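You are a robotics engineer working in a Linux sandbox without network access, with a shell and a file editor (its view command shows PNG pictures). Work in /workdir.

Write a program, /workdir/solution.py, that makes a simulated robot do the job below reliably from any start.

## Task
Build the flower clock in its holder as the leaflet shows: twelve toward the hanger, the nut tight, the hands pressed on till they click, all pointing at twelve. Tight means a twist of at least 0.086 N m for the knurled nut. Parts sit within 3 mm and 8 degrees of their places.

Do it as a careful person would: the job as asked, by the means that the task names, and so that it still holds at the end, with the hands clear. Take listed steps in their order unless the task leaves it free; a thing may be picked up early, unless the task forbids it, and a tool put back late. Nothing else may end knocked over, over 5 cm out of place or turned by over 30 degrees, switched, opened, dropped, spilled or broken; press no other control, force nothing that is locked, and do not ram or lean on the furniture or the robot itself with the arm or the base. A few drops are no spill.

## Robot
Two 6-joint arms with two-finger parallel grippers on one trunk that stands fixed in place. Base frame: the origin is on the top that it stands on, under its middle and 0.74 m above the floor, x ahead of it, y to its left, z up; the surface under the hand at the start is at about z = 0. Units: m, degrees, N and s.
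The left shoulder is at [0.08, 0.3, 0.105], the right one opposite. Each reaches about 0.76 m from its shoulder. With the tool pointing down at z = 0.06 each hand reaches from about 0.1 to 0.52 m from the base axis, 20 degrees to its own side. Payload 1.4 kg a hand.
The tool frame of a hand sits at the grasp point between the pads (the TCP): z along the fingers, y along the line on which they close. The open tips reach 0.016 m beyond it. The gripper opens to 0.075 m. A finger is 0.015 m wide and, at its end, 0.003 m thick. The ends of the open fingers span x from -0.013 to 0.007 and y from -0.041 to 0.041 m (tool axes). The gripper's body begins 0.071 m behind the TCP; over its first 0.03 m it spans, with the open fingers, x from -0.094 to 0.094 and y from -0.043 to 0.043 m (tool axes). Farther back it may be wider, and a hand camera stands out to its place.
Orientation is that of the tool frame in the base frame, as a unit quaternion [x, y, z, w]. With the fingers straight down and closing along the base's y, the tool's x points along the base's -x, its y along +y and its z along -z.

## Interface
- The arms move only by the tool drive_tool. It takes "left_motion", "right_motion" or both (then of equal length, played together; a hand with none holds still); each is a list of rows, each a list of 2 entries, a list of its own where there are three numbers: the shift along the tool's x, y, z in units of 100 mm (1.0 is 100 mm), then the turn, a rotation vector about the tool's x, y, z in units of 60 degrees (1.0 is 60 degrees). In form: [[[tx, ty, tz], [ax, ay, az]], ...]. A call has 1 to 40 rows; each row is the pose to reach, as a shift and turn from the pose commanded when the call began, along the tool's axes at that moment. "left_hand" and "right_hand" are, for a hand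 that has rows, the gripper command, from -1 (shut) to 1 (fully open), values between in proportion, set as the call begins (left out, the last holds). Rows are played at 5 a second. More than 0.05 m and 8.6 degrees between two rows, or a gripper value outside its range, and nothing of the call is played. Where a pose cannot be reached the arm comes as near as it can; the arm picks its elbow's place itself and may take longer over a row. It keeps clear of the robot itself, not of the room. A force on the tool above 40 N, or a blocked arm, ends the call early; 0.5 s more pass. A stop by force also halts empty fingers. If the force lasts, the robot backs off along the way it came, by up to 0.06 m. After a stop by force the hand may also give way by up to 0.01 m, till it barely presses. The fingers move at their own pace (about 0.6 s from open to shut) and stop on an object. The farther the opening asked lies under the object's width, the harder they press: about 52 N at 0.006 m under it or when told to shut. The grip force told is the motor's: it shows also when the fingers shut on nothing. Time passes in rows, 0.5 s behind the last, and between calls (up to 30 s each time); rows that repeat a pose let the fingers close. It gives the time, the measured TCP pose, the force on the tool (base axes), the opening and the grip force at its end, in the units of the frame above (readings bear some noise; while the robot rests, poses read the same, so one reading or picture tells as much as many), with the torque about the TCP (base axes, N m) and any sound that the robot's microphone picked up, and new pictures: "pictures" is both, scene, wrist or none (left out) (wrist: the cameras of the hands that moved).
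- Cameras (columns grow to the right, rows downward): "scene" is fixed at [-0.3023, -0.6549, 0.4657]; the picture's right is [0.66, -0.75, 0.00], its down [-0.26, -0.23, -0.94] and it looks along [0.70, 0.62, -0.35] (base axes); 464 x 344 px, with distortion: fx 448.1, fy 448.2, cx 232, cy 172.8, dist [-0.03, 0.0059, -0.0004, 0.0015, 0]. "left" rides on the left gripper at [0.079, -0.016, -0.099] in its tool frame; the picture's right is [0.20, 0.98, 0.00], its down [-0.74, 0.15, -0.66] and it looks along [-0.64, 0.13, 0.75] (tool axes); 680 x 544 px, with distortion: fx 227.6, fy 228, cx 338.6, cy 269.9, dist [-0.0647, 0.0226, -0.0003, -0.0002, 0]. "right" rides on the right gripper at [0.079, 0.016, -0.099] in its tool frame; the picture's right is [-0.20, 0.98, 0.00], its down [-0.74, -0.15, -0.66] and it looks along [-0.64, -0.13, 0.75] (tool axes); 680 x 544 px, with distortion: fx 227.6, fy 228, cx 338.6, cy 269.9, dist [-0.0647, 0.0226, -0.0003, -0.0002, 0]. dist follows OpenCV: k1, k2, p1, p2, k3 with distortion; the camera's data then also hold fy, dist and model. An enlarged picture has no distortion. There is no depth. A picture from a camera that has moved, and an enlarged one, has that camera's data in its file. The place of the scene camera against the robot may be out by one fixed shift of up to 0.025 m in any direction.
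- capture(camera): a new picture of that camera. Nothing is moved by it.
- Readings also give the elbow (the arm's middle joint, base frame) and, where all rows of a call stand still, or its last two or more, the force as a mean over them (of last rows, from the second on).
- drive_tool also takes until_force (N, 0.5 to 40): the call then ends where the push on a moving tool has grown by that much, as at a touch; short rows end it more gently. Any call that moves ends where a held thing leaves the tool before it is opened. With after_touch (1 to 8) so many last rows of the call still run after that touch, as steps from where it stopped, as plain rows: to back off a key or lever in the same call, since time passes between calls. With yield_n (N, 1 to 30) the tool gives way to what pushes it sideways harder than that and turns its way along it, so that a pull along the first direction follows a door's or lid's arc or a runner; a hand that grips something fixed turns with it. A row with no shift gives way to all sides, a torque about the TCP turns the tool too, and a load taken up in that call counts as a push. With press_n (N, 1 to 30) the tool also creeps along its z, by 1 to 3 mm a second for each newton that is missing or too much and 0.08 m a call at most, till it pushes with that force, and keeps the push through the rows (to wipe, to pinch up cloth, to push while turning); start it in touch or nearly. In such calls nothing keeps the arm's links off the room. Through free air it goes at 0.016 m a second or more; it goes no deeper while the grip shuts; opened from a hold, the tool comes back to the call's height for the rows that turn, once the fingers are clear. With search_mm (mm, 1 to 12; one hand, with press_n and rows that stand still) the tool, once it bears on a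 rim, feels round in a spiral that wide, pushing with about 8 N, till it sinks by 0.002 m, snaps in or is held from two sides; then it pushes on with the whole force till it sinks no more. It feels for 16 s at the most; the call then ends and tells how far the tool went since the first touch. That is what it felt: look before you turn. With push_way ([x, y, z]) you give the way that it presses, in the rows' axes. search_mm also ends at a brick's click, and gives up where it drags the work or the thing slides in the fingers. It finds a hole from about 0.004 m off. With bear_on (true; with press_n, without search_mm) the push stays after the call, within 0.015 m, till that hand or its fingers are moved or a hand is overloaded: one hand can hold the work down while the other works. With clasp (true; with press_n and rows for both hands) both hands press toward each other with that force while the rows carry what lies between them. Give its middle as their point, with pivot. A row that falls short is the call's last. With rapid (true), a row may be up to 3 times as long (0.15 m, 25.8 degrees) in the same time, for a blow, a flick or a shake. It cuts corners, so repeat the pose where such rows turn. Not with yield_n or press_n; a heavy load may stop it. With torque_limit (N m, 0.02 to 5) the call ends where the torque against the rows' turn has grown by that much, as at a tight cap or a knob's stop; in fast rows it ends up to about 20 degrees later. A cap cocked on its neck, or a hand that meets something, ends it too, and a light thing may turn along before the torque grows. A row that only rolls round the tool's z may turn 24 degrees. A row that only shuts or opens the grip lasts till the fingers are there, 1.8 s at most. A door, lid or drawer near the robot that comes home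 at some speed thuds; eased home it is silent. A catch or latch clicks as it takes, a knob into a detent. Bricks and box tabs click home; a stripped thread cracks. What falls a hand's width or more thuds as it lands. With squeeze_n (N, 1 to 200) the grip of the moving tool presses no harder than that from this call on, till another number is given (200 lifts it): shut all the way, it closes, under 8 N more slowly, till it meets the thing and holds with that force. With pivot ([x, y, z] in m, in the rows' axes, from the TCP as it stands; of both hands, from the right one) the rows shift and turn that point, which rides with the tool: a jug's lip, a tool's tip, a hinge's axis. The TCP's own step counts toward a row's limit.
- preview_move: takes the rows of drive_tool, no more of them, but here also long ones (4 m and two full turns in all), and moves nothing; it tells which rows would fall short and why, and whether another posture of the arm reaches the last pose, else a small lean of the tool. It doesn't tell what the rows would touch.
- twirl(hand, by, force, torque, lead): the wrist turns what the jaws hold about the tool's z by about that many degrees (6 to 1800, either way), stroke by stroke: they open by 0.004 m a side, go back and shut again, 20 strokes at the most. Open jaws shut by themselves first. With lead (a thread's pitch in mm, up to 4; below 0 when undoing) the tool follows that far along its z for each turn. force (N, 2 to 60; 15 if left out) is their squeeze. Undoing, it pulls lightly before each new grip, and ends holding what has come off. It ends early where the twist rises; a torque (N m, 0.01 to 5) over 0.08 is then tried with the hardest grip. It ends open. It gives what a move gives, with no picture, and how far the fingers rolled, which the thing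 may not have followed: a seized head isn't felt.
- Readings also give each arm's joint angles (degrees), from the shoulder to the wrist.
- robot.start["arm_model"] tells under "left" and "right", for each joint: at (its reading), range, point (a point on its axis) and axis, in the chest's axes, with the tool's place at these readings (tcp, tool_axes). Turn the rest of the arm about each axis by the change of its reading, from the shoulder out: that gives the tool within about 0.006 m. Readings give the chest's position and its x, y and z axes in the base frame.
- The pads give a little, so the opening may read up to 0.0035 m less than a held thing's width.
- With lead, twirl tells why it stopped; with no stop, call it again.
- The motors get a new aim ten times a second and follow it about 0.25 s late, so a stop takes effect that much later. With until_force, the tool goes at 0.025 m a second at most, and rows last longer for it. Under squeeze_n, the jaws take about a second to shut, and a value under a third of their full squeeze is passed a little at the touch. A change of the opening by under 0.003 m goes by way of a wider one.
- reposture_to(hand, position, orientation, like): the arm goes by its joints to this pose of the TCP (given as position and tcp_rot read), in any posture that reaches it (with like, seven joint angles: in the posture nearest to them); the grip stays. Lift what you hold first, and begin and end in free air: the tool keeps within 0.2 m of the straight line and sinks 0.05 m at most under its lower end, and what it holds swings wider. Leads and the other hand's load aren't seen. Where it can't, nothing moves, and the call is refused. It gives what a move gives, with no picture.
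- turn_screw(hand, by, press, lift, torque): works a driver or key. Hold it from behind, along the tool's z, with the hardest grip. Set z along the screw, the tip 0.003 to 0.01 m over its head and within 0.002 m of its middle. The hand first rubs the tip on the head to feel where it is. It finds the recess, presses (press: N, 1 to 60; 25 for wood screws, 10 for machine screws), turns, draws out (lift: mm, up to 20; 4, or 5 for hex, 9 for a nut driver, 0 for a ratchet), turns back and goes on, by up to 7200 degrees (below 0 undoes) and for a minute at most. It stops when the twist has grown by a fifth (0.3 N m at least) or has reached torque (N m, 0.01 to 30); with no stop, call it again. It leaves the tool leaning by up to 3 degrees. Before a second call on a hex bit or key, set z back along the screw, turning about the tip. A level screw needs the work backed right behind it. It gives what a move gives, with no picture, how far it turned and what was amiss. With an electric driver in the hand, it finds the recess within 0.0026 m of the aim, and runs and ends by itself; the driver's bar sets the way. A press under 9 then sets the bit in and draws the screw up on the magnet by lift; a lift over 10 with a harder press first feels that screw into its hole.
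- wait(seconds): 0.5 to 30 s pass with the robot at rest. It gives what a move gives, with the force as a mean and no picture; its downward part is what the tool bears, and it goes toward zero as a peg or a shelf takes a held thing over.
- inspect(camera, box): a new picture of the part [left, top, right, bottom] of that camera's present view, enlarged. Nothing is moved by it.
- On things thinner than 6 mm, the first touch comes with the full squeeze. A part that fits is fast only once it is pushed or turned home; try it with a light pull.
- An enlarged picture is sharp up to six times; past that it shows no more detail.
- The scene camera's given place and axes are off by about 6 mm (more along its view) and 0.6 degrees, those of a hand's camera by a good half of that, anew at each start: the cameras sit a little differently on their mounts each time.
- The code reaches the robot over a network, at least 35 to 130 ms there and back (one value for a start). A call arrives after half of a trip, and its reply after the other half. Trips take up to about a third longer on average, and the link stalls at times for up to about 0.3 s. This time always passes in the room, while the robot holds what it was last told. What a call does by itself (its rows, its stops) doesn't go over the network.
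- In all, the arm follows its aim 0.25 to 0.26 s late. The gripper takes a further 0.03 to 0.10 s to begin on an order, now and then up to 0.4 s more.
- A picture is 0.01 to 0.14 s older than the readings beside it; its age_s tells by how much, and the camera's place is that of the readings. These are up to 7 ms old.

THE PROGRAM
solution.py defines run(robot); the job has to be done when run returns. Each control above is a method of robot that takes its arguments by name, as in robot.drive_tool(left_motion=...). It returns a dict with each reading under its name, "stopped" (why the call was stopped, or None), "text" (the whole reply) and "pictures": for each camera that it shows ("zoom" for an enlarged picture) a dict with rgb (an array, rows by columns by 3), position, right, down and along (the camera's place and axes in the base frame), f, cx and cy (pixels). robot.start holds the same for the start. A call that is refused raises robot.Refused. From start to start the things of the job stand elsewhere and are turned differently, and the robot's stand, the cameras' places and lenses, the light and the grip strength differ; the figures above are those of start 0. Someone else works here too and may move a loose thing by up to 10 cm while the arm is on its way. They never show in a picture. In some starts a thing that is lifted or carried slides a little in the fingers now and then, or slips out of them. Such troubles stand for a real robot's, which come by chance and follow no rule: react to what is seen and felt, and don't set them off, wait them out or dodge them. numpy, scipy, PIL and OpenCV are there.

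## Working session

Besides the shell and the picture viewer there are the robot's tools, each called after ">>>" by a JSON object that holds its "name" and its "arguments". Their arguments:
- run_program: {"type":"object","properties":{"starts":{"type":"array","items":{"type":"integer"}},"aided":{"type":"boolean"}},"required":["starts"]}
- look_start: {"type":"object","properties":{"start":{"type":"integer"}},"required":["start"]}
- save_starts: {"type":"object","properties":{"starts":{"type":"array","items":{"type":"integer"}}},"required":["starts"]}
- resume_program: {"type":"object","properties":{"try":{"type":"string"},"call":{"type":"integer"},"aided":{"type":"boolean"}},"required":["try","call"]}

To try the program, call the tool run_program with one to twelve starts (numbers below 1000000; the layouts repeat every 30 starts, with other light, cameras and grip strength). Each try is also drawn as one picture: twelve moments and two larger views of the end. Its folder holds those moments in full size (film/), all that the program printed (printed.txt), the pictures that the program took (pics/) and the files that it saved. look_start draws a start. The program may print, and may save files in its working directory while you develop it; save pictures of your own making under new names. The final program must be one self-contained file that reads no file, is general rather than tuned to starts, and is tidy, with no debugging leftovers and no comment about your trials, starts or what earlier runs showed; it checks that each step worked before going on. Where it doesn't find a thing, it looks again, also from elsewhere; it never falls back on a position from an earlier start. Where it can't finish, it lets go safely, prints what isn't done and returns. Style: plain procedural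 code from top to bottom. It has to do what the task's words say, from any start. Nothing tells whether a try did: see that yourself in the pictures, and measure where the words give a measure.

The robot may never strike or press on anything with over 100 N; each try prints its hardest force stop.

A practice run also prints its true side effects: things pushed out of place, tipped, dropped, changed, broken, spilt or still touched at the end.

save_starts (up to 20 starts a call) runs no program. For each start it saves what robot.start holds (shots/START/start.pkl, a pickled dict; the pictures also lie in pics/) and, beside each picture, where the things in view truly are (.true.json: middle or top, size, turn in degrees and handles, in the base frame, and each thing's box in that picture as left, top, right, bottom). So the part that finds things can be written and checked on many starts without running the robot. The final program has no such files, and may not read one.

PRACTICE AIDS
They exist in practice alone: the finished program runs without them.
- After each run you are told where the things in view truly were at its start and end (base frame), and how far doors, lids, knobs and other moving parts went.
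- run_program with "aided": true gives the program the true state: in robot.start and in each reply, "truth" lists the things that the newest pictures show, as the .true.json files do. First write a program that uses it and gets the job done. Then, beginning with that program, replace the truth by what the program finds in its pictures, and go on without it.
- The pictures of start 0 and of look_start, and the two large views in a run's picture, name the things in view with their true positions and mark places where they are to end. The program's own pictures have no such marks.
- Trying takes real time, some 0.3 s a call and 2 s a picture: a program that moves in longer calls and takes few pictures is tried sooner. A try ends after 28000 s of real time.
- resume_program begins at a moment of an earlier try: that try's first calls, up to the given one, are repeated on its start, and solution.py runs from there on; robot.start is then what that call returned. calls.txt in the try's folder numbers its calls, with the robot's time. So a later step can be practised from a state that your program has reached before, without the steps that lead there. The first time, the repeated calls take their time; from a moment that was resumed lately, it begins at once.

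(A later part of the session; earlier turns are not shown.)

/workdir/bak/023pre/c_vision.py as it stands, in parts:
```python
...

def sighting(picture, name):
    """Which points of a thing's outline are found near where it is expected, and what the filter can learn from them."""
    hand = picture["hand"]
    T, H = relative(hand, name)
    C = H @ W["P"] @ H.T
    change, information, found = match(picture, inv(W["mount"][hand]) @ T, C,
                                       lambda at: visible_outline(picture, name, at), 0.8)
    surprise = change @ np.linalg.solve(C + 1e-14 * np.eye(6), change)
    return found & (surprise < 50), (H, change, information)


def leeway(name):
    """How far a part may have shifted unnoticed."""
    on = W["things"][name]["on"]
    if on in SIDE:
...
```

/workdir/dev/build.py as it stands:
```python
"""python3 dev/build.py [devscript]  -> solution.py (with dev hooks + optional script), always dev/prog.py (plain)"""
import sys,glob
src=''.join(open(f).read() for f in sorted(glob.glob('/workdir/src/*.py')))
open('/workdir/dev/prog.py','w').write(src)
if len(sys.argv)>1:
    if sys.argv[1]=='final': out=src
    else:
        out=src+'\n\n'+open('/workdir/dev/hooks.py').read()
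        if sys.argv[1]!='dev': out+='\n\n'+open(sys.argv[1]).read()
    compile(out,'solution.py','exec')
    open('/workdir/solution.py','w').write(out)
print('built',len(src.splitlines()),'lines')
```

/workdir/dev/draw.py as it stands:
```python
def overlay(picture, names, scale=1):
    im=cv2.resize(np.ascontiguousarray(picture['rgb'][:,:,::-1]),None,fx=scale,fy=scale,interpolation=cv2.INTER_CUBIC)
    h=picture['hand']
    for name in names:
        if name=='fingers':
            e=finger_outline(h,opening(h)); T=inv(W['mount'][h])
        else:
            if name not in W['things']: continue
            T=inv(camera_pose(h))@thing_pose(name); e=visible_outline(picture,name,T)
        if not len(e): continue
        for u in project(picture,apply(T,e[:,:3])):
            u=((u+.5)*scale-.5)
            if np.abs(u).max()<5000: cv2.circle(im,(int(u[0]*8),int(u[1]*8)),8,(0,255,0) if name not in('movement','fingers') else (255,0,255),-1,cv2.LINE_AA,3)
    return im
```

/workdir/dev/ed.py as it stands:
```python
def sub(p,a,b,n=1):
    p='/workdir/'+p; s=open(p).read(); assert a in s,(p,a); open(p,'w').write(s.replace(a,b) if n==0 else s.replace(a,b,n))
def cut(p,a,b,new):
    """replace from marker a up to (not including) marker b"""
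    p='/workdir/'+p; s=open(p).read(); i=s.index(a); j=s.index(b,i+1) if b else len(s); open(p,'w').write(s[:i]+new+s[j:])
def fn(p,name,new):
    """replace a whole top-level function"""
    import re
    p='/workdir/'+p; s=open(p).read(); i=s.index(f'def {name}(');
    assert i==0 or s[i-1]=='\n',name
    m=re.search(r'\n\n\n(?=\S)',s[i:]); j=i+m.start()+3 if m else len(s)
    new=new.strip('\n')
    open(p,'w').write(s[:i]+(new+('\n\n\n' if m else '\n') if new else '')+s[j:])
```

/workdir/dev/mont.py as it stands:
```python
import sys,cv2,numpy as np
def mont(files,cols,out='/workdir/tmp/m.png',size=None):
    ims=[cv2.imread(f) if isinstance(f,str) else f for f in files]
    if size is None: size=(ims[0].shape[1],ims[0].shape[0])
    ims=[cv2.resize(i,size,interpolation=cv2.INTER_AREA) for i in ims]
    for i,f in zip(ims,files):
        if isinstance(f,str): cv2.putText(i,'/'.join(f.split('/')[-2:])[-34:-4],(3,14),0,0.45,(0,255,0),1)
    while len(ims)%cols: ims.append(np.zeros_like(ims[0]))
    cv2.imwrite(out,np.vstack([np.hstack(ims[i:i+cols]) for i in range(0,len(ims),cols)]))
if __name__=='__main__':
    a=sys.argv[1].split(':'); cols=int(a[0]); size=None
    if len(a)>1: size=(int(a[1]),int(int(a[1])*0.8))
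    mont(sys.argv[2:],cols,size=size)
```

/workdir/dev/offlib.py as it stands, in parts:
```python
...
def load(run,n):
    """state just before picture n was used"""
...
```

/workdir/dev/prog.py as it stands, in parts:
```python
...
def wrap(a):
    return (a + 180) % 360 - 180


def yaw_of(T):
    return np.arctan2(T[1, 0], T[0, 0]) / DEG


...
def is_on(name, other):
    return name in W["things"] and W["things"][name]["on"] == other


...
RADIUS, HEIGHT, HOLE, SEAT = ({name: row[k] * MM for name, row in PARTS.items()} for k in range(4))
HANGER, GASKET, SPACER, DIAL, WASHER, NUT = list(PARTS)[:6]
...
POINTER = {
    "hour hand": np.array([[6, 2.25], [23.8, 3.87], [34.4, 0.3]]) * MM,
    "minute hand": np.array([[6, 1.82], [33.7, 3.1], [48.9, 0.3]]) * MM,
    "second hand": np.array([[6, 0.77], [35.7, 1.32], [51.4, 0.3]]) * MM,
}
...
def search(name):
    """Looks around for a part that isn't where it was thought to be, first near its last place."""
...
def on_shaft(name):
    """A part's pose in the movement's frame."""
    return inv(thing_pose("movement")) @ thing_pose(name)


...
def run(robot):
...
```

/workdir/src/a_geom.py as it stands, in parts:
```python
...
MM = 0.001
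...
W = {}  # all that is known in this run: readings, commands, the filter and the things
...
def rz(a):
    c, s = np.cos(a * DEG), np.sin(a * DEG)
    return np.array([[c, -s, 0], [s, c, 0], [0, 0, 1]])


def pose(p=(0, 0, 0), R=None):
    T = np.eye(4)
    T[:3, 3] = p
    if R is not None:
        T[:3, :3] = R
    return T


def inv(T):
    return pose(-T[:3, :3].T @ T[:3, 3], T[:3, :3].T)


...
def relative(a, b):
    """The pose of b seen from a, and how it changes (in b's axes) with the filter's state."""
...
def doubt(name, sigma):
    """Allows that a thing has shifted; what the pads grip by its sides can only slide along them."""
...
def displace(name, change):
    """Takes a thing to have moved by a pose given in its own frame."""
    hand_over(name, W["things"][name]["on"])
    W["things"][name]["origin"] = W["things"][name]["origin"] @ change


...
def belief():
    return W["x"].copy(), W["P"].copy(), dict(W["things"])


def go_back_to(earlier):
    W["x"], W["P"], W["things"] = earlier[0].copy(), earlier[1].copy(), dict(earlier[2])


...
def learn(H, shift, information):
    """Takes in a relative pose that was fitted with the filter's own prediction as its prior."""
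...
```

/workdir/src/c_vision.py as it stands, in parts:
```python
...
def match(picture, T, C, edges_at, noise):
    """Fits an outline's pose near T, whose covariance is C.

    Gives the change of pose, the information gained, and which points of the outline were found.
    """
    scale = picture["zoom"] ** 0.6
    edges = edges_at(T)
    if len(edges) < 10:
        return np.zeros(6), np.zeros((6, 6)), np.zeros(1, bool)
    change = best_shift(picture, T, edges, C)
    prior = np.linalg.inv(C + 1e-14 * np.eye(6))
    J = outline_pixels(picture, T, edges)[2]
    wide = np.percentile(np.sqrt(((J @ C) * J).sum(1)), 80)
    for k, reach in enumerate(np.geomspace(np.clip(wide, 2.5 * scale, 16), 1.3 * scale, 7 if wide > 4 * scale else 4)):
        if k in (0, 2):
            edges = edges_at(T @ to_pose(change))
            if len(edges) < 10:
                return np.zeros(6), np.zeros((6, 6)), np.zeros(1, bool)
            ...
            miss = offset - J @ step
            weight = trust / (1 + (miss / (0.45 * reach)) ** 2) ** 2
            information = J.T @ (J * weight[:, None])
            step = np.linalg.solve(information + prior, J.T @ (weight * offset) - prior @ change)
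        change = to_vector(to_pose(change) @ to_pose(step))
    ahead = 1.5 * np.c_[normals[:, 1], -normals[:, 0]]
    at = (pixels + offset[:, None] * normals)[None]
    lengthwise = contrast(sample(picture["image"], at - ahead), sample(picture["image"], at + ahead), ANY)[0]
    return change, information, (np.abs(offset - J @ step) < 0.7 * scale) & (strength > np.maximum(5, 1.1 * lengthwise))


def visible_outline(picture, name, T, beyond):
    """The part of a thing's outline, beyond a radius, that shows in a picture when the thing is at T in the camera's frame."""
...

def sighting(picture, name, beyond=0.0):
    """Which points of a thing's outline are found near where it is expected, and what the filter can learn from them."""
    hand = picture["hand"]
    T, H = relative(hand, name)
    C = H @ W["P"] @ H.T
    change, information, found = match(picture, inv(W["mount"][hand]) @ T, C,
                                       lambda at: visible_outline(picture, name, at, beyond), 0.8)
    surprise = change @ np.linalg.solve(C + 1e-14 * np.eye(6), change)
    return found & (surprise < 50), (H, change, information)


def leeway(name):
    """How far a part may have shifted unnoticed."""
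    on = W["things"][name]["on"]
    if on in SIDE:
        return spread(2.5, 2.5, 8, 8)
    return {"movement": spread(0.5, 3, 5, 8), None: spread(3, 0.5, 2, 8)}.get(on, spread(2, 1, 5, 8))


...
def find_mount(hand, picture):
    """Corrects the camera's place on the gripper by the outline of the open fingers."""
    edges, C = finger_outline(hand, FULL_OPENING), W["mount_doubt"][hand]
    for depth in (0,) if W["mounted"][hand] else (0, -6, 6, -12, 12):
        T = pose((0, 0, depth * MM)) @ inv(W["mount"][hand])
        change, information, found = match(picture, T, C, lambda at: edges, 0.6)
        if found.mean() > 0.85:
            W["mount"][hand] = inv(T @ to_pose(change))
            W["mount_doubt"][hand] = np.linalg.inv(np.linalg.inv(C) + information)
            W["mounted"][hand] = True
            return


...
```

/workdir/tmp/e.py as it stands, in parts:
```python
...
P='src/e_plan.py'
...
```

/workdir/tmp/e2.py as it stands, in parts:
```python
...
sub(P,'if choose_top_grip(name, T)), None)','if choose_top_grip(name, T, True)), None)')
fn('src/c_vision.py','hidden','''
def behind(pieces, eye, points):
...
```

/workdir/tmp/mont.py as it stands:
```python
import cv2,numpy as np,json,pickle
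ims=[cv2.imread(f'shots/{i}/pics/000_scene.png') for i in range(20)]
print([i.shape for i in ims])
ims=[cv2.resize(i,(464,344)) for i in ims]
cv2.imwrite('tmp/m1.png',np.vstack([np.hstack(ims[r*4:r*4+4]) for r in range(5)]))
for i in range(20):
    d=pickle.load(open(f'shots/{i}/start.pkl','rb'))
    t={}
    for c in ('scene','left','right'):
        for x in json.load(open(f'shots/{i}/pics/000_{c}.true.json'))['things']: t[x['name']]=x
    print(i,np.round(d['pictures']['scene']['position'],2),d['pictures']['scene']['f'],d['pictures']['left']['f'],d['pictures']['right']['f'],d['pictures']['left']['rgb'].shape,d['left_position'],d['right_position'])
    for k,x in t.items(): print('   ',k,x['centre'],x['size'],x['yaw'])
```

```bash
cd /workdir; awk '$1>=584 && $1<=600' runs/022_start99/plays.txt | awk '{printf "%s %s n%s q:",$1,$2,$3; for(i=10;i<=15;i++) printf " %.1f",$i; printf " lag:"; for(i=16;i<=21;i++) printf " %.2f",$i-$(i-6); printf " F %s %s %s\n",$22,$23,$24}'; echo;  awk '$1>=674 && $1<=690' runs/022_start125/plays.txt | awk '{printf "%s %s n%s q:",$1,$2,$3; for(i=10;i<=15;i++) printf " %.1f",$i; printf " lag:"; for(i=16;i<=21;i++) printf " %.2f",$i-$(i-6); printf " F %s %s %s\n",$22,$23,$24}'; sed -n 1,140p src/a_geom.py
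```

```text
584 left n20 q: 65.3 56.8 34.3 74.8 120.8 64.3 lag: -0.28 0.83 -0.66 0.56 0.47 0.30 F -1.5 2.7 -0.6
587 left n5 q: 64.9 54.3 45.4 66.6 121.0 64.8 lag: -0.23 -1.48 -0.05 -0.23 1.00 0.67 F 1.8 -7.8 0.4
590 left n3 q: 65.0 53.8 47.9 64.5 121.2 64.7 lag: -0.07 -1.51 -0.23 -0.21 0.74 -0.06 F 2.5 -9.7 1.1
592 left n1 q: 65.0 54.0 47.5 64.5 121.1 64.8 lag: 0.01 -2.14 0.41 -0.66 1.04 -0.07 F 2.0 -5.8 -1.1
593 left n1 q: 65.1 53.4 47.9 64.2 121.7 64.8 lag: -0.09 -2.00 -0.44 0.27 0.64 -0.01 F 1.5 -1.9 -1.8
594 left n2 q: 65.1 53.6 48.1 63.9 121.7 64.8 lag: -0.01 -0.17 -0.13 -0.16 -0.00 -0.02 F 0.9 -6.5 2.2
595 left n2 q: 65.1 53.4 48.4 63.6 121.7 64.9 lag: 0.08 0.17 -0.39 0.34 0.05 -0.02 F -0.1 0.8 -0.1
596 left n2 q: 65.2 53.4 48.4 63.8 121.8 64.9 lag: -0.11 -0.04 0.08 0.26 -0.06 -0.02 F -1.6 3.5 -0.6
597 left n2 q: 65.2 52.9 48.9 63.4 121.8 64.9 lag: -0.08 0.49 -0.56 0.31 0.51 -0.00 F 0.8 -3.2 0.4
598 left n2 q: 65.2 53.0 49.0 63.2 121.7 64.8 lag: 0.01 -0.05 -0.10 -0.20 0.81 0.04 F 2.9 -6.0 1.9
599 left n2 q: 65.1 53.1 49.2 63.1 121.9 64.8 lag: 0.09 -0.12 -0.20 0.09 0.84 0.05 F 2.4 -5.8 1.9
600 left n1 q: 65.1 53.1 49.3 63.0 121.9 64.7 lag: 0.05 -0.01 -0.09 0.13 0.01 0.05 F 0.7 -0.7 -0.6

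674 left n19 q: 67.7 56.7 36.9 69.8 132.0 62.3 lag: -0.30 0.31 0.85 -0.16 0.86 0.48 F -1.2 3.7 -0.7
677 left n6 q: 67.2 55.4 47.2 61.9 132.8 63.2 lag: -0.35 -2.46 1.64 -1.29 0.86 0.48 F 1.7 -11.4 0.4
680 left n4 q: 67.3 54.9 49.8 59.6 133.0 62.4 lag: 0.02 -2.39 1.53 -1.35 0.88 -0.74 F 2.6 -10.3 1.3
682 left n1 q: 67.3 53.8 49.7 59.2 133.1 62.6 lag: -0.05 -2.02 0.06 -1.16 -0.06 -0.17 F -0.5 2.0 -3.3
683 left n1 q: 67.3 53.7 49.9 58.9 133.1 62.4 lag: -0.03 0.14 -0.22 1.19 0.69 0.19 F 1.4 -6.4 1.2
684 left n1 q: 67.3 53.6 50.4 58.8 133.1 62.4 lag: 0.05 0.14 -0.51 1.44 0.88 -0.07 F 1.7 -4.6 0.0
685 left n2 q: 67.4 53.7 50.2 59.1 133.5 62.5 lag: -0.12 -0.15 0.27 -0.39 0.58 -0.04 F -0.7 4.0 -1.4
686 left n2 q: 67.4 53.7 50.1 58.6 133.4 62.5 lag: 0.01 0.02 0.03 -0.45 0.13 -0.01 F 2.8 -6.9 0.7
687 left n1 q: 67.4 53.6 50.6 58.4 133.5 62.4 lag: 0.01 0.05 -0.46 1.27 0.63 0.07 F 2.1 -5.9 1.1
688 left n2 q: 67.4 53.8 50.5 59.3 133.4 62.4 lag: 0.03 -0.16 0.12 0.48 0.03 0.03 F 0.5 -1.9 0.4
689 left n2 q: 67.3 53.8 50.4 58.7 133.5 62.6 lag: 0.05 -0.02 0.09 -0.79 -0.03 -0.20 F 0.7 -1.8 0.2
690 left n1 q: 67.3 53.7 50.8 58.2 133.4 62.5 lag: 0.06 0.09 -0.41 0.50 0.07 0.12 F 1.0 -1.7 0.0
"""Builds the flower clock: hanger, gasket, spacer, dial, washer, nut, then the three hands.

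The arms are soft and their readings are off by millimetres, so all fits are steered by the hand
cameras.  Outlines of known shapes are matched in the pictures, and a Kalman filter keeps the arms'
errors and the poses of all things.  Lengths are in metres and joint angles in degrees.
"""
import re
from itertools import product

import cv2
import numpy as np
from scipy.spatial import ConvexHull
from scipy.spatial.transform import Rotation

MM = 0.001
DEG = np.pi / 180
SIDE = {"left": 1, "right": -1}
OTHER = {"left": "right", "right": "left"}

W = {}  # all that is known in this run: readings, commands, the filter and the things


class Unfinished(Exception):
    """A step could not be done."""


class Mishap(Exception):
    """A try at a step went wrong, and the step may be tried again."""


# ---------------------------------------------------------------- poses

def rx(a):
    c, s = np.cos(a * DEG), np.sin(a * DEG)
    return np.array([[1, 0, 0], [0, c, -s], [0, s, c]])


def ry(a):
    c, s = np.cos(a * DEG), np.sin(a * DEG)
    return np.array([[c, 0, s], [0, 1, 0], [-s, 0, c]])


def rz(a):
    c, s = np.cos(a * DEG), np.sin(a * DEG)
    return np.array([[c, -s, 0], [s, c, 0], [0, 0, 1]])


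def pose(p=(0, 0, 0), R=None):
    T = np.eye(4)
    T[:3, 3] = p
    if R is not None:
        T[:3, :3] = R
    return T


def inv(T):
    return pose(-T[:3, :3].T @ T[:3, 3], T[:3, :3].T)


def to_pose(v):
    return pose(v[:3], cv2.Rodrigues(np.array(v[3:6], float))[0])


def to_vector(T):
    R = T[:3, :3]
    a = np.array([R[2, 1] - R[1, 2], R[0, 2] - R[2, 0], R[1, 0] - R[0, 1]]) / 2
    s = np.linalg.norm(a)
    return np.r_[T[:3, 3], a * (np.arctan2(s, (np.trace(R) - 1) / 2) / s if s > 1e-12 else 1)]


def apply(T, P):
    return np.asarray(P, float) @ T[:3, :3].T + T[:3, 3]


def lifted(T, dz):
    return pose((0, 0, dz)) @ T


def wrap(a):
    return (a + 180) % 360 - 180


def yaw_of(T):
    return np.arctan2(T[1, 0], T[0, 0]) / DEG


def tilt_of(T):
    return np.arccos(np.clip(T[2, 2], -1, 1)) / DEG


def downward(yaw, lean=0.0):
    """Fingers down and closing level, their tips leaning toward the heading yaw."""
    return rz(yaw) @ ry(180 - lean)


# ---------------------------------------------------------------- the arm

LOW = np.array([-148, -88, 22, -88, 2, -118.0])
HIGH = np.array([173, 118, 175, 88, 178, 118.0])
UPPER_ARM, FOREARM, WRIST = 0.264, np.array([0.245, 0, 0.06]), 0.074
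TCP_OFFSET = np.array([0.044, 0, 0.1663])


def arm_base(hand):
    return np.array([0.06, 0.3 * SIDE[hand], 0.105])


def chain(hand, q):
    """The tool's pose, and a point and the axis of each joint from the shoulder's pitch on."""
    s = SIDE[hand]
    R = rz(-s * q[0])
    p = arm_base(hand) + R @ [0.02, 0, 0]
    joints = [(p, R[:, 1])]
    R = R @ ry(q[1])
    p = p + R[:, 2] * UPPER_ARM
    joints.append((p, R[:, 1]))
    R = R @ ry(q[2] - 90)
    p = p + R @ FOREARM
    joints.append((p, R[:, 1]))
    R = R @ ry(q[3])
    p = p + R[:, 0] * WRIST
    joints.append((p, s * R[:, 2]))
    R = R @ rz(s * (q[4] - 90))
    joints.append((p, -s * R[:, 0]))
    R = R @ rx(-s * q[5]) @ ry(90)
    return pose(p + R @ TCP_OFFSET, R), joints


def forward(hand, q):
    return chain(hand, q)[0]


def inverse(hand, T):
    """Joint angles for a tool pose, or None where it is too far."""
    s = SIDE[hand]
    w = T[:3, 3] - T[:3, :3] @ TCP_OFFSET - arm_base(hand)
    heading = np.arctan2(w[1], w[0]) / DEG
    M = rz(-heading) @ T[:3, :3] @ ry(-90)
    pitch = np.arctan2(-M[2, 0], M[0, 0])
    u = np.hypot(w[0], w[1]) - 0.02 - WRIST * np.cos(pitch)
```

```bash
cd /workdir; cat /tmp/bash_jobs.1000/05d296474cd4/stdout | head -130; cat /tmp/bash_jobs.1000/05d296474cd4/stderr
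```

```text
built 2286 lines
152 /workdir/tmp/point0.txt
100 520 hour 1 z109 yaw-1 spin0 own11/13 help25/33 8.8s | 100 532 hour 1 z87 yaw-1 spin1 own13/13 help28/32 1.1s | 
100 542 hour 1 z82 yaw-1 spin0 own10/10 help28/32 1.0s | 100 586 minu 1 z109 yaw-1 spin-0 own5/12 help31/34 10.9s | 
100 601 minu 1 z91 yaw-1 spin-0 own10/12 help31/34 1.8s | 100 614 minu 1 z87 yaw-1 spin0 own10/10 help27/33 2.4s | 
100 657 seco 1 z109 yaw4 spin16 own0/1 help19/32 9.4s | 100 667 seco 1 z98 yaw4 spin17 own0/1 help24/32 1.2s | 
100 672 seco 1 z109 yaw4 spin17 own0/1 help16/32 9.1s | 100 677 seco 1 z101 yaw0 spin17 own0/1 help27/32 1.8s | 
100 688 seco 1 z97 yaw0 spin18 own0/1 help25/31 1.2s | 100 697 seco 1 z92 yaw1 spin18 own0/1 help22/31 9.8s | 
101 516 hour 1 z104 yaw1 spin-1 own14/15 help22/30 8.3s | 101 526 hour 1 z90 yaw1 spin-1 own15/15 help20/28 9.7s | 
101 537 hour 1 z82 yaw1 spin-1 own0/1 help24/28 1.1s | 101 581 minu 1 z106 yaw1 spin0 own11/12 help25/31 9.5s | 
101 595 minu 1 z94 yaw1 spin0 own8/13 help23/31 8.9s | 101 604 minu 1 z87 yaw1 spin0 own11/12 help14/31 8.2s | 
101 693 seco 1 z109 yaw1 spin0 own8/10 help19/29 10.1s | 101 706 seco 1 z93 yaw1 spin1 own8/10 help23/34 9.5s | 
101 715 seco 1 z91 yaw1 spin1 own8/10 help18/34 10.2s | 104 615 hour 1 z109 yaw0 spin-0 own11/14 help15/31 9.5s | 
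104 624 hour 1 z88 yaw0 spin-0 own13/14 help26/31 1.0s | 104 635 hour 1 z82 yaw0 spin0 own0/1 help27/31 1.0s | 
104 686 minu 1 z108 yaw-0 spin0 own8/11 help22/35 10.1s | 104 697 minu 1 z96 yaw-0 spin0 own7/10 help27/35 9.6s | 
104 746 seco 1 z110 yaw1 spin2 own0/1 help15/30 9.6s | 104 754 seco 1 z94 yaw1 spin2 own0/1 help16/34 9.4s | 
108 563 hour 1 z102 yaw0 spin2 own13/15 help29/33 8.6s | 108 572 hour 1 z86 yaw0 spin2 own12/13 help31/33 1.2s | 
108 576 hour 1 z81 yaw0 spin1 own0/1 help32/33 1.0s | 108 618 minu 1 z103 yaw1 spin0 own16/16 help28/34 1.3s | 
108 628 minu 1 z90 yaw0 spin0 own15/16 help33/34 1.2s | 108 638 minu 1 z88 yaw0 spin0 own15/16 help24/34 9.6s | 
108 680 seco 1 z109 yaw1 spin-2 own32/32 help17/34 9.6s | 108 691 seco 1 z95 yaw1 spin-2 own32/32 help22/34 1.4s | 
108 702 seco 1 z92 yaw1 spin-2 own32/32 help15/34 10.3s | 109 534 hour 1 z107 yaw0 spin0 own14/14 help19/29 8.1s | 
109 543 hour 1 z90 yaw0 spin0 own12/14 help18/27 8.3s | 109 552 hour 1 z80 yaw0 spin0 own12/12 help23/27 8.1s | 
109 593 minu 1 z108 yaw1 spin0 own12/12 help29/32 1.3s | 109 608 minu 1 z92 yaw1 spin0 own10/12 help23/31 9.1s | 
109 613 minu 1 z86 yaw1 spin0 own11/12 help23/31 8.6s | 109 653 seco 1 z109 yaw0 spin1 own11/11 help25/33 1.4s | 
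109 665 seco 1 z97 yaw0 spin1 own11/11 help24/32 1.4s | 109 677 seco 1 z91 yaw0 spin1 own10/11 help22/32 8.5s | 
122 549 hour 1 z109 yaw1 spin-0 own12/13 help24/33 9.0s | 122 558 hour 1 z86 yaw1 spin-0 own12/13 help27/33 8.8s | 
122 605 minu 1 z111 yaw1 spin1 own8/10 help31/34 1.2s | 122 621 minu 1 z92 yaw1 spin1 own9/10 help32/33 1.3s | 
122 634 minu 1 z87 yaw1 spin1 own6/10 help33/33 1.3s | 122 676 seco 1 z109 yaw1 spin0 own9/11 help17/32 9.8s | 
122 686 seco 1 z97 yaw1 spin0 own9/11 help16/34 9.6s | 122 693 seco 1 z91 yaw1 spin-0 own9/11 help16/34 8.9s | 
125 542 hour 1 z106 yaw-1 spin-0 own16/18 help19/31 7.1s | 125 553 hour 1 z89 yaw-0 spin0 own18/18 help12/31 6.7s | 
125 563 hour 1 z81 yaw-0 spin0 own13/14 help13/31 6.7s | 125 610 minu 1 z109 yaw3 spin3 own9/25 help22/35 9.2s | 
125 622 minu 1 z93 yaw2 spin2 own2/23 help29/32 9.1s | 125 631 minu 1 z88 yaw9 spin10 own0/19 help27/33 9.7s | 
125 636 minu 1 z104 yaw24 spin24 own0/1 help31/33 3.1s | 125 641 minu 1 z106 yaw-1 spin25 own0/1 help27/36 7.9s | 
125 652 minu 1 z95 yaw-1 spin25 own0/1 help33/36 1.1s | 125 659 minu 1 z87 yaw-1 spin25 own0/1 help34/36 1.1s | 
125 706 seco 1 z108 yaw15 spin16 own0/1 help29/32 1.0s | 125 715 seco 1 z99 yaw13 spin14 own0/1 help26/34 8.3s | 
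125 720 seco 1 z108 yaw23 spin24 own0/22 help32/34 10.1s | 125 725 seco 1 z107 yaw-13 spin12 own0/1 help29/36 10.6s | 
125 730 seco 1 z102 yaw-1 spin11 own0/1 help26/34 9.6s | 125 740 seco 1 z98 yaw-2 spin10 own0/1 help26/34 9.6s | 
125 756 seco 1 z90 yaw-2 spin10 own0/1 help20/34 10.1s | 125 761 seco 1 z105 yaw0 spin13 own0/1 help28/34 11.1s | 
125 766 seco 1 z106 yaw-0 spin13 own0/1 help17/36 10.1s | 125 774 seco 1 z105 yaw7 spin20 own0/10 help30/36 10.9s | 
125 783 seco 1 z95 yaw5 spin18 own0/1 help26/36 10.0s | 125 788 seco 1 z111 yaw5 spin19 own0/1 help15/28 10.0s | 
125 793 seco 0 z104 yaw-0 spin19 own0/1 help10/36 9.3s | 125 800 seco 0 z99 yaw0 spin19 own0/1 help9/36 9.0s | 
125 823 seco 0 z103 yaw2 spin19 own0/1 help17/32 8.1s | 125 828 seco 0 z106 yaw2 spin19 own0/1 help12/28 9.2s | 
125 833 seco 0 z107 yaw-0 spin19 own0/1 help7/36 10.0s | 125 841 seco 0 z105 yaw-1 spin19 own0/1 help12/36 10.4s | 
125 850 seco 0 z98 yaw0 spin19 own0/1 help15/36 10.8s | 125 872 seco 0 z95 yaw0 spin19 own0/1 help13/36 9.2s | 
129 552 hour 1 z109 yaw-1 spin-1 own13/14 help25/33 1.0s | 129 562 hour 1 z89 yaw-1 spin-1 own13/14 help28/32 1.1s | 
129 570 hour 1 z81 yaw-1 spin-1 own10/10 help22/32 7.6s | 129 651 minu 1 z107 yaw-1 spin-1 own9/10 help21/35 7.5s | 
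129 661 minu 1 z94 yaw-1 spin-1 own10/10 help21/35 8.0s | 129 672 minu 1 z86 yaw-1 spin-1 own0/1 help28/35 1.0s | 
129 716 seco 1 z101 yaw-1 spin-13 own15/23 help21/36 10.3s | 129 726 seco 1 z100 yaw-1 spin-13 own15/23 help18/36 8.6s | 
129 735 seco 1 z93 yaw2 spin-10 own6/26 help23/36 9.5s | 129 740 seco 1 z99 yaw4 spin-8 own4/28 help20/36 9.2s | 
129 835 seco 1 z107 yaw-0 spin-5 own0/1 help26/35 8.9s | 129 847 seco 1 z96 yaw-0 spin-5 own0/1 help24/34 8.5s | 
91 541 hour 1 z107 yaw-1 spin-0 own17/17 help23/27 1.6s | 91 553 hour 1 z87 yaw-1 spin-0 own15/17 help20/26 0.9s | 
91 603 minu 0 z101 yaw-1 spin-44 own0/1 help4/36 8.9s | 91 612 minu 0 z95 yaw-1 spin-44 own0/1 help5/36 8.4s | 
91 628 minu 1 z87 yaw-1 spin-43 own0/1 help7/36 8.7s | 91 678 seco 1 z106 yaw-2 spin26 own0/1 help21/32 9.3s | 
91 686 seco 1 z97 yaw-1 spin27 own0/1 help22/32 9.6s | 91 696 seco 1 z93 yaw-3 spin25 own0/1 help16/31 9.3s | 
91 701 seco 1 z108 yaw-2 spin26 own0/1 help29/31 1.3s | 91 706 seco 1 z101 yaw-1 spin26 own0/1 help17/32 8.9s | 
91 716 seco 1 z99 yaw-1 spin25 own0/1 help16/31 9.3s | 91 725 seco 1 z91 yaw-1 spin25 own0/1 help17/31 9.4s | 
94 521 hour 1 z109 yaw0 spin1 own12/15 help18/29 7.7s | 94 532 hour 1 z88 yaw0 spin1 own14/15 help20/27 7.7s | 
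94 544 hour 1 z81 yaw0 spin1 own11/12 help22/27 0.9s | 94 593 minu 1 z110 yaw0 spin0 own13/13 help29/32 0.7s | 
94 602 minu 1 z94 yaw-0 spin0 own13/13 help26/31 0.8s | 94 614 minu 1 z88 yaw-0 spin0 own14/14 help25/31 2.4s | 
94 664 seco 1 z110 yaw-0 spin0 own12/12 help19/35 7.1s | 94 679 seco 1 z96 yaw-1 spin0 own12/13 help23/34 9.2s | 
97 527 hour 1 z106 yaw-0 spin0 own10/11 help20/29 7.6s | 97 538 hour 1 z86 yaw-0 spin0 own10/11 help20/27 8.0s | 
97 583 minu 1 z109 yaw-0 spin0 own0/1 help23/31 8.4s | 97 595 minu 1 z95 yaw-0 spin0 own0/1 help21/30 7.8s | 
97 602 minu 1 z87 yaw-0 spin0 own0/1 help24/30 8.4s | 97 643 seco 1 z108 yaw0 spin0 own0/1 help17/33 9.7s | 
97 655 seco 1 z99 yaw0 spin0 own0/1 help17/35 10.1s | 97 664 seco 1 z91 yaw0 spin0 own0/1 help19/35 10.1s | 
99 531 hour 1 z108 yaw39 spin40 own0/1 help8/20 8.8s | 99 539 hour 1 z89 yaw37 spin38 own0/1 help7/17 9.1s | 
99 544 hour 1 z103 yaw35 spin35 own0/1 help11/20 8.5s | 99 549 hour 1 z104 yaw-1 spin35 own0/1 help20/35 7.8s | 
99 559 hour 1 z90 yaw-3 spin34 own0/1 help23/34 6.4s | 99 568 hour 1 z81 yaw-3 spin34 own0/1 help23/34 6.2s | 
99 616 minu 1 z106 yaw-1 spin3 own21/25 help23/34 7.3s | 99 625 minu 1 z93 yaw-1 spin3 own19/25 help31/33 6.5s | 
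99 641 minu 1 z86 yaw7 spin11 own0/13 help18/31 6.2s | 99 646 minu 1 z108 yaw6 spin10 own4/16 help25/31 5.3s | 
99 651 minu 1 z106 yaw7 spin18 own0/1 help17/32 6.2s | 99 656 minu 1 z107 yaw0 spin18 own0/1 help23/34 6.4s | 
99 663 minu 1 z95 yaw0 spin19 own0/1 help23/34 6.2s | 99 677 minu 1 z87 yaw0 spin19 own0/1 help21/34 6.1s | 
99 682 minu 1 z104 yaw1 spin19 own0/1 help19/34 5.0s | 99 687 minu 1 z106 yaw-1 spin19 own0/1 help21/35 6.6s | 
99 698 minu 1 z105 yaw-0 spin19 own0/1 help22/33 5.9s | 99 710 minu 1 z95 yaw-0 spin19 own0/1 help22/33 5.5s | 
99 724 minu 1 z87 yaw-1 spin19 own0/1 help23/32 6.3s | 99 729 minu 1 z105 yaw-0 spin19 own0/1 help22/31 6.1s | 
99 734 minu 1 z106 yaw-0 spin20 own0/1 help23/33 5.8s | 99 743 minu 1 z94 yaw-1 spin19 own0/1 help22/33 6.1s | 
99 760 minu 1 z88 yaw-1 spin19 own0/1 help22/32 6.2s | 99 765 minu 1 z105 yaw-1 spin19 own0/1 help22/31 6.3s | 
99 770 minu 1 z107 yaw-1 spin19 own0/1 help21/33 5.8s | 99 778 minu 1 z106 yaw-1 spin18 own0/1 help26/33 6.1s | 
99 789 minu 1 z95 yaw-0 spin19 own0/1 help22/33 6.0s | 99 802 minu 1 z88 yaw-0 spin19 own0/1 help23/32 5.6s | 

real	9m57.374s
user	18m7.302s
sys	0m1.956s
```

```bash
cd /workdir; python3 - <<'E'
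import re,glob
for f in sorted(glob.glob('runs/02[12]_*/log.txt')):
    L=open(f).read().splitlines(); last=''
    for i,l in enumerate(L):
        m=re.search(r'\] study (\w+) (.*) \(',l)
        if m: last=m[2]
        m=re.search(r'^\[(\d+).*trim (\w+) .*-> False miss\[(.*?)\] *$',l)
        if m and 'study' in L[i-1]:
            v=[float(x) for x in m[3].split()]
            if max(abs(x) for x in v)>1.0: print(f[5:17],m[1],m[2],last,v)
E
```

```text
021_start106 155 right dial spacer [-1.47, -0.23, 0.82]
021_start106 345 left knurled nut [-0.32, 1.51, -4.46]
021_start106 590 right minute hand [-0.62, -0.18, -1.6]
021_start92/ 154 left dial spacer [-1.49, 2.11, 0.65]
021_start93/ 154 left dial spacer [0.13, 1.42, 0.53]
021_start93/ 376 left knurled nut [0.24, 0.6, -3.48]
021_start95/ 585 left minute hand [-0.41, -0.14, -1.79]
022_start101 257 left brass washer [0.21, 0.15, -1.13]
022_start104 232 right dial spacer [-2.48, 0.11, 0.95]
022_start104 354 left brass washer [0.07, 0.31, -1.75]
022_start108 297 left brass washer [0.07, 0.98, -3.17]
022_start108 354 left knurled nut [0.93, -0.07, -3.5]
022_start125 153 left dial spacer [-1.13, 0.68, 0.0]
022_start125 593 left minute hand [-0.8, -0.12, -1.04]
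022_start125 689 left second hand [0.29, 0.6, -2.92]
022_start129 100 left rubber gasket [-0.35, -0.24, -1.13]
022_start129 302 left brass washer [-1.37, 1.09, -5.16]
022_start129 774 left second hand [-6.71, 3.72, 5.21]
022_start129 817 left second hand [-2.73, 1.55, 1.95]
022_start99/ 282 left brass washer [0.28, 0.99, -2.2]
022_start99/ 514 left hour hand [0.8, 0.38, 1.56]
022_start99/ 599 left minute hand [-0.22, 1.25, -5.83]
```

```bash
cd /workdir; cp bak/023pre/c_vision.py src/c_vision.py; python3 - <<'E'
import sys; sys.path.insert(0,'/workdir/dev')
from ed import *
p='src/c_vision.py'
sub(p,'''    Gives the change of pose, the information gained, and which points of the outline were found.
    """
    scale = picture["zoom"] ** 0.6
    edges = edges_at(T)
    if len(edges) < 10:
        return np.zeros(6), np.zeros((6, 6)), np.zeros(1, bool)
''','''    Gives the change of pose, the information gained, the outline's points and which of them were found.
    """
    scale, edges = picture["zoom"] ** 0.6, edges_at(T)
    nothing = np.zeros(6), np.zeros((6, 6)), np.zeros((1, 3)), np.zeros(1, bool)
    if len(edges) < 10:
        return nothing
''')
sub(p,'''            if len(edges) < 10:
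                return np.zeros(6), np.zeros((6, 6)), np.zeros(1, bool)
''','''            if len(edges) < 10:
                return nothing
''')
sub(p,'''    return change, information, (np.abs(offset - J @ step) < 0.7 * scale) & (strength > np.maximum(5, 1.1 * lengthwise))
''','''    found = (np.abs(offset - J @ step) < 0.7 * scale) & (strength > np.maximum(5, 1.1 * lengthwise))
    return change, information, edges[:, :3], found
''')
fn(p,'sighting','''def sighting(picture, name):
    """Which points of a thing's outline are found near where it is expected, and what the filter can learn from them.

    Tells also which of the points belong to a pointer.
    """
    hand = picture["hand"]
    T, H = relative(hand, name)
    C = H @ W["P"] @ H.T
    change, information, points, found = match(picture, inv(W["mount"][hand]) @ T, C,
                                               lambda at: visible_outline(picture, name, at), 0.8)
    surprise = change @ np.linalg.solve(C + 1e-14 * np.eye(6), change)
    on_pointer = points[:, 0] > (RADIUS[name] + MM if name in POINTER else np.inf)
    return found & (surprise < 50), on_pointer, (H, change, information)
''')
fn(p,'see','''def try_guess(pictures, name, looseness, turn, least):
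    """Fits a thing, loosened and turned, to pictures; tells which points were found: of all, and of its pointer."""
    if turn:
        displace(name, pose(R=rz(turn)))
    if looseness:
        doubt(name, looseness * leeway(name))
    found, pointed = [], []
    for picture in pictures:
        hits, on_pointer, lesson = sighting(picture, name)
        found.append(hits)
        pointed.append(hits[on_pointer])
        if hits.mean() >= least:
            learn(*lesson)
    return np.concatenate(found), np.concatenate(pointed)


def see(picture, name, least=0.5, shifted=False, also=()):
    """Looks for a thing where it is expected or, if it may have shifted, around there; tells whether it was found.

    Further pictures have to agree on the same pose.  A clock hand is taken to have turned only where
    more of its pointer shows that way; W["pointer seen"] tells whether that showed at all.
    """
    guesses = [(0, 0)] + [(0.35, 0), (1, 0)] * shifted
    guesses += [(0.35, s * turn) for turn in range(7, 181, 7) for s in (1, -1)] * (shifted and name in POINTER)
    before = after = belief()
    best, share, most, seen = -np.inf, 0, 5, False
    for looseness, turn in guesses:
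        if share > 0.85 and (seen or name not in POINTER) or seen and abs(turn) > 21:
            break
        go_back_to(before)
        found, pointed = try_guess((picture, *also), name, looseness, turn, least)
        most = most if turn else max(most, pointed.sum())
        evidence = found.sum() - 0.7 * (~found).sum() - 4 * (turn != 0)
        if evidence > best + 0.13 * len(found) and (not turn or pointed.sum() > most + 4):
            best, share, after = evidence, found.mean(), belief()
            seen = share >= least and pointed.sum() > max(7, 0.45 * len(pointed))
    go_back_to(after if share >= least else before)
    W["pointer seen"] = seen
    return share >= least
''')
sub(p,'''        change, information, found = match(picture, T, C, lambda at: edges, 0.6)''','''        change, information, _, found = match(picture, T, C, lambda at: edges, 0.6)''')
E
python3 dev/build.py final; sed -n 140,340p src/a_geom.py
```

```text
built 2294 lines
    u = np.hypot(w[0], w[1]) - 0.02 - WRIST * np.cos(pitch)
    v = w[2] + WRIST * np.sin(pitch)
    fore = np.linalg.norm(FOREARM)
    k = (u * u + v * v - UPPER_ARM ** 2 - fore ** 2) / (2 * UPPER_ARM * fore)
    if abs(k) > 1:
        return None
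    bend = np.arccos(k)
    shoulder = (np.arctan2(u, v) - np.arctan2(fore * np.sin(bend), UPPER_ARM + fore * k)) / DEG
    elbow = (bend + np.arctan2(FOREARM[2], FOREARM[0])) / DEG
    return np.array([-s * heading, shoulder, elbow, wrap(pitch / DEG - shoulder - elbow + 90),
                     90 + s * np.arcsin(np.clip(M[1, 0], -1, 1)) / DEG,
                     -s * np.arctan2(-M[1, 2], M[1, 1]) / DEG])


def joint_room(q):
    return -99.0 if q is None else min((q - LOW).min(), (HIGH - q).min())


def gravity_load(hand, q):
    """Rough torques of the links' weight on the joints from the shoulder's pitch on."""
    T, joints = chain(hand, q)
    P = np.array([p for p, _ in joints])
    A = np.array([a for _, a in joints])
    centres = np.vstack([(P[:3] + P[1:4]) / 2, P[3], apply(T, [-0.03, 0, -0.09])])
    weights = 9.8 * np.array([1.4, 1.0, 0.47, 0.4, 0.7])
    beyond = np.triu(np.ones((5, 5))) * weights
    lever = beyond @ centres - beyond.sum(1)[:, None] * P
    return lever[:, 0] * A[:, 1] - lever[:, 1] * A[:, 0]


def read_pose(hand):
    r = W["read"]
    return pose(r[hand + "_position"], Rotation.from_quat(r[hand + "_tcp_rot"]).as_matrix())


def read_joints(hand):
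    q = inverse(hand, read_pose(hand))
    told = np.delete(np.array(W["read"][hand + "_joint angles"], float), 2)
    return told if q is None or np.abs(q - told).max() > 8 else q


def opening(hand):
    return W["read"][hand + "_width"]


# ---------------------------------------------------------------- the filter

# Per arm: joint offsets, sag under load, place of the foot, place of the tool, and a part that
# holds only near the posture in which it was seen.
PASSING = np.array([0.6 * MM] * 3 + [0.2 * DEG] * 3)
ARM_SIGMA = np.r_[[2.0] * 6, 0.15, 0.2, 0.8, 0.8, 1.5, [4 * MM] * 3, [0.7 * DEG] * 2,
                  [0.6 * MM] * 3, [0.3 * DEG] * 3, PASSING]
ARM_AT = {"left": 0, "right": len(ARM_SIGMA)}


def start_filter(names):
    n = 2 * len(ARM_SIGMA)
    W["at"] = {name: n + 6 * k for k, name in enumerate(names)}
    W["x"] = np.zeros(n + 6 * len(names))
    W["P"] = np.diag(np.r_[ARM_SIGMA, ARM_SIGMA, np.zeros(6 * len(names))] ** 2)
    W["things"] = {}
    W["last_seen"] = {hand: read_joints(hand) for hand in SIDE}


def arm_slots(hand):
    return np.arange(len(ARM_SIGMA)) + ARM_AT[hand]


def thing_slots(name):
    return np.arange(6) + W["at"][name]


def tool_pose(hand, q=None, x=None):
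    """Where the tool truly is at these joint readings."""
    q = read_joints(hand) if q is None else q
    e = (W["x"] if x is None else x)[arm_slots(hand)]
    T = forward(hand, q + e[:6] + np.r_[0, e[6:11] * gravity_load(hand, q)])
    foot = pose(arm_base(hand))
    return foot @ to_pose(np.r_[e[11:16], 0]) @ inv(foot) @ T @ to_pose(e[16:22] + e[22:28])


def joints_for(hand, T):
    """The joint readings at which the tool truly is at T, or None."""
    aim = T
    for _ in range(5):
        q = inverse(hand, aim)
        if q is None:
            aim = pose((arm_base(hand) - aim[:3, 3]) * 0.02) @ aim
            continue
        miss = inv(tool_pose(hand, q)) @ T
        aim = aim @ miss
    return inverse(hand, aim) if q is not None else None


def thing_pose(name, x=None):
    thing = W["things"][name]
    T = thing["origin"] @ to_pose((W["x"] if x is None else x)[thing_slots(name)])
    if thing["on"] in SIDE:
        return tool_pose(thing["on"], None, x) @ T
    return thing_pose(thing["on"], x) @ T if thing["on"] else T


def is_on(name, other):
    return name in W["things"] and W["things"][name]["on"] == other


def slots_behind(name):
    if name in SIDE:
        return arm_slots(name)
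    if name is None:
        return np.zeros(0, int)
    return np.r_[thing_slots(name), slots_behind(W["things"][name]["on"])]


def frame(name, x=None):
    if name in SIDE:
        return tool_pose(name, None, x)
    return np.eye(4) if name is None else thing_pose(name, x)


def relative(a, b):
    """The pose of b seen from a, and how it changes (in b's axes) with the filter's state."""
    T = inv(frame(a)) @ frame(b)
    H = np.zeros((6, len(W["x"])))
    for i in np.setxor1d(slots_behind(a), slots_behind(b)):
        x = W["x"].copy()
        x[i] += 1e-5
        H[:, i] = to_vector(inv(T) @ inv(frame(a, x)) @ frame(b, x)) / 1e-5
    return T, H


def spread(side, up, tilt, turn):
    """Standard deviations of a pose, from millimetres and degrees."""
    return np.array([side * MM, side * MM, up * MM, tilt * DEG, tilt * DEG, turn * DEG])


def suppose(name, on, T, sigma):
    """Forgets what was known of a thing and takes it to be about at T on another."""
    i = thing_slots(name)
    W["things"][name] = {"on": on, "origin": T}
    W["x"][i] = 0
    W["P"][i, :] = W["P"][:, i] = 0
    W["P"][i, i] = sigma ** 2


def doubt(name, sigma):
    """Allows that a thing has shifted; what the pads grip by its sides can only slide along them."""
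    thing, i = W["things"][name], thing_slots(name)
    ways = np.diag(sigma)
    if thing["on"] in SIDE and name != DIAL:
        closing = thing["origin"][1, :3]
        ways[:3] -= np.outer(closing, closing) @ ways[:3]
        ways[3:, 3:5] = np.outer(closing, closing) @ ways[3:, 3:5]
    W["P"][np.ix_(i, i)] += ways @ ways.T


def displace(name, change):
    """Takes a thing to have moved by a pose given in its own frame."""
    hand_over(name, W["things"][name]["on"])
    W["things"][name]["origin"] = W["things"][name]["origin"] @ change


def hand_over(name, on):
    """From now on the thing moves with another thing or with a hand."""
    T, H = relative(on, name)
    i = thing_slots(name)
    F = np.eye(len(W["x"]))
    F[i] = H
    W["P"] = F @ W["P"] @ F.T
    W["x"][i] = 0
    W["things"][name] = {"on": on, "origin": T}


def belief():
    return W["x"].copy(), W["P"].copy(), dict(W["things"])


def go_back_to(earlier):
    W["x"], W["P"], W["things"] = earlier[0].copy(), earlier[1].copy(), dict(earlier[2])


def fade(hand, least=0.0):
    """What was learnt of an arm's error near one posture fades as the arm moves on."""
    q = read_joints(hand)
    keep = np.exp(-least - np.linalg.norm((q - W["last_seen"][hand]) * [1, 1, 1, 0.7, 0.5, 0.3]) / 25)
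    i = arm_slots(hand)[-6:]
    W["x"][i] *= keep
    W["P"][i, :] *= keep
    W["P"][:, i] *= keep
    W["P"][i, i] += (1 - keep ** 2) * PASSING ** 2
    W["last_seen"][hand] = q


def learn(H, shift, information):
    """Takes in a relative pose that was fitted with the filter's own prediction as its prior."""
    P = W["P"]
    C = H @ P @ H.T + 1e-14 * np.eye(6)
    W["x"] = W["x"] + P @ H.T @ np.linalg.solve(C, shift)
    P = P - P @ H.T @ np.linalg.solve(np.eye(6) + information @ C, information) @ H @ P
    W["P"] = (P + P.T) / 2
```

```bash
cd /workdir; cat > dev/t_point.py <<'E'
import os; os.environ['OMP_NUM_THREADS']=os.environ['OPENBLAS_NUM_THREADS']='1'
from offlib import *
import re
from multiprocessing import Pool
cv2.setNumThreads(1)
_t=try_guess; N=[0]
def try_guess(*a):
    N[0]+=1; return _t(*a)
def one(run):
    out=[]; log=open(f'/workdir/runs/{run}/log.txt').read().splitlines()
    for i,l in enumerate(log):
        m=re.match(r'\[(\d+) t\d+\] (study_shaft|study) (?:\w+ )?(\w+ hand) \(.*-> (\w+)',l)
        if not m: continue
        n,name=int(m[1]),m[3]; joint='joint' in log[i-2]+log[i-1]
        if not os.path.exists(f'/workdir/runs/{run}/p{n:04d}.pkl'): continue
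        if not LO<=n<=HI: continue
        ps=[]
        if joint:
            a=load(run,n-1)
            if a['zoom']<1.5: a=load(run,n-2)
            ps=[a]
        b=load(run,n); ps.append(b); t0=time.time()
        if m[2]=='study_shaft':
            for o in (NUT,*POINTER,'movement'):
                if o=='movement' or o!=name and is_on(o,'movement'): see(b,o)
        elif is_on(name,'movement'): see(b,'movement')
        y0=yaw_of(on_shaft(name)); N[0]=0
        ok=see(ps[0],name,shifted=True,also=ps[1:]); T=on_shaft(name)
        old=re.search(r'yaw(-?[\d.]+)',l); old=float(old[1]) if old else y0
        flag=abs(wrap(yaw_of(T)-old))>3 or not ok or (joint and not W['pointer seen'])
        out.append(f"{'!!' if flag else '  '} {run[:3]}/{run[9:]} {n} {name[:4]} {'J' if joint else m[2][-1]} {m[4][0]}{int(ok)} seen{int(W['pointer seen'])} z{T[2,3]*1000:.0f} yaw{y0:.0f}>{old:.0f}/{yaw_of(T):.0f} n{N[0]} {time.time()-t0:.1f}s")
    return out
if __name__=='__main__':
    LO,HI=int(sys.argv[1]),int(sys.argv[2])
    runs=[os.path.basename(r) for pat in sys.argv[3:] for r in sorted(glob.glob('/workdir/runs/'+pat))]
    with Pool(2) as P:
        for o in P.imap(one,runs): print('\n'.join(o),flush=True)
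E
cd dev; time python3 t_point.py 0 9999 022_start91 022_start97
```

```text
   022/91 509 hour y T1 seen1 z19 yaw0>0/0 n0 0.1s
   022/91 512 hour y T1 seen1 z20 yaw0>0/0 n0 0.3s
   022/91 514 hour y T1 seen1 z20 yaw0>0/0 n0 0.1s
   022/91 523 hour y T1 seen1 z20 yaw0>0/-1 n0 0.1s
   022/91 530 hour t T1 seen1 z105 yaw-0>-0/-0 n0 0.4s
   022/91 533 hour t T1 seen1 z106 yaw-1>-1/-1 n0 0.4s
   022/91 541 hour J T1 seen1 z107 yaw-1>-1/-1 n0 0.9s
   022/91 553 hour J T1 seen1 z87 yaw-1>-1/-1 n0 0.5s
   022/91 564 hour y T1 seen1 z80 yaw-1>-1/-1 n0 0.3s
   022/91 574 minu y T1 seen1 z19 yaw0>0/0 n0 0.1s
   022/91 577 minu y T1 seen1 z19 yaw0>0/0 n0 0.1s
   022/91 579 minu y T1 seen1 z19 yaw0>0/0 n0 0.1s
   022/91 582 minu y T1 seen1 z19 yaw0>0/0 n0 0.1s
!! 022/91 589 minu t F1 seen1 z110 yaw-0>-0/67 n0 3.4s
!! 022/91 592 minu t T1 seen1 z108 yaw-1>-45/67 n0 3.7s
!! 022/91 595 minu t T1 seen1 z101 yaw-2>-1/108 n0 5.4s
!! 022/91 603 minu J F1 seen1 z101 yaw-1>-1/108 n0 12.2s
!! 022/91 612 minu J F1 seen1 z93 yaw-1>-1/110 n0 10.7s
!! 022/91 628 minu J T1 seen1 z86 yaw-1>-1/110 n0 14.5s
!! 022/91 638 minu y T1 seen1 z86 yaw-1>-1/110 n0 5.9s
   022/91 648 seco y T1 seen1 z20 yaw-1>-1/-0 n0 0.1s
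   022/91 651 seco y T1 seen1 z20 yaw-0>-0/0 n0 0.1s
   022/91 653 seco y T1 seen1 z20 yaw0>0/0 n0 0.1s
   022/91 660 seco y T1 seen1 z20 yaw0>0/-0 n0 0.1s
!! 022/91 667 seco t T1 seen0 z105 yaw-0>26/0 n0 8.7s
   022/91 670 seco t T1 seen0 z106 yaw-1>-1/-1 n0 8.3s
   022/91 678 seco J T1 seen1 z106 yaw-1>-2/-2 n0 3.2s
   022/91 686 seco J T1 seen1 z97 yaw-2>-1/-1 n0 2.9s
   022/91 696 seco J T1 seen1 z93 yaw-1>-3/-3 n0 3.3s
   022/91 701 seco J T1 seen1 z108 yaw-3>-2/-2 n0 0.7s
   022/91 706 seco J T1 seen1 z101 yaw-1>-1/-1 n0 2.5s
   022/91 716 seco J T1 seen1 z99 yaw-1>-1/-1 n0 2.6s
   022/91 725 seco J T1 seen1 z91 yaw-1>-1/-1 n0 3.0s
   022/91 732 seco y T1 seen1 z90 yaw-4>-4/-3 n0 1.2s
   022/97 500 hour y T1 seen1 z19 yaw-32>-32/-32 n0 0.1s
   022/97 503 hour y T1 seen1 z19 yaw-32>-32/-32 n0 0.1s
   022/97 505 hour y T1 seen1 z19 yaw-32>-32/-32 n0 0.1s
   022/97 513 hour y T1 seen1 z19 yaw-32>-32/-32 n0 0.1s
   022/97 519 hour t T1 seen1 z105 yaw-0>-0/-0 n0 0.4s
   022/97 527 hour J T1 seen1 z106 yaw-0>-0/-0 n0 2.7s
   022/97 538 hour J T1 seen1 z86 yaw-0>-0/-0 n0 3.5s
   022/97 549 hour y T1 seen1 z80 yaw-0>-0/-0 n0 0.3s
   022/97 559 minu y T1 seen1 z19 yaw-32>-32/-32 n0 0.2s
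   022/97 562 minu y T1 seen1 z19 yaw-32>-32/-32 n0 0.1s
   022/97 564 minu y T1 seen1 z19 yaw-32>-32/-32 n0 0.2s
   022/97 569 minu y T1 seen1 z19 yaw-32>-32/-31 n0 0.1s
   022/97 575 minu t T1 seen0 z109 yaw-0>-0/-0 n0 9.2s
   022/97 583 minu J T1 seen1 z109 yaw-0>-0/-0 n0 3.7s
   022/97 595 minu J T1 seen1 z95 yaw-0>-0/-0 n0 3.6s
   022/97 602 minu J T1 seen1 z87 yaw-0>-0/-0 n0 3.7s
   022/97 610 minu y T1 seen1 z85 yaw-0>-0/-0 n0 0.2s
   022/97 620 seco y T1 seen1 z19 yaw-33>-33/-32 n0 0.3s
   022/97 623 seco y T1 seen1 z19 yaw-32>-32/-32 n0 0.1s
   022/97 625 seco y T1 seen1 z19 yaw-32>-32/-32 n0 0.1s
   022/97 629 seco y T1 seen0 z19 yaw-32>-32/-32 n0 9.7s
   022/97 635 seco t T1 seen1 z108 yaw0>0/0 n0 1.0s
   022/97 643 seco J T1 seen1 z108 yaw0>0/0 n0 3.7s
   022/97 655 seco J T1 seen1 z99 yaw0>0/0 n0 3.9s
   022/97 664 seco J T1 seen1 z91 yaw0>0/0 n0 3.8s
   022/97 672 seco y T1 seen1 z91 yaw-0>-0/0 n0 0.4s
real	1m38.357s
user	2m26.941s
sys	0m0.415s
```

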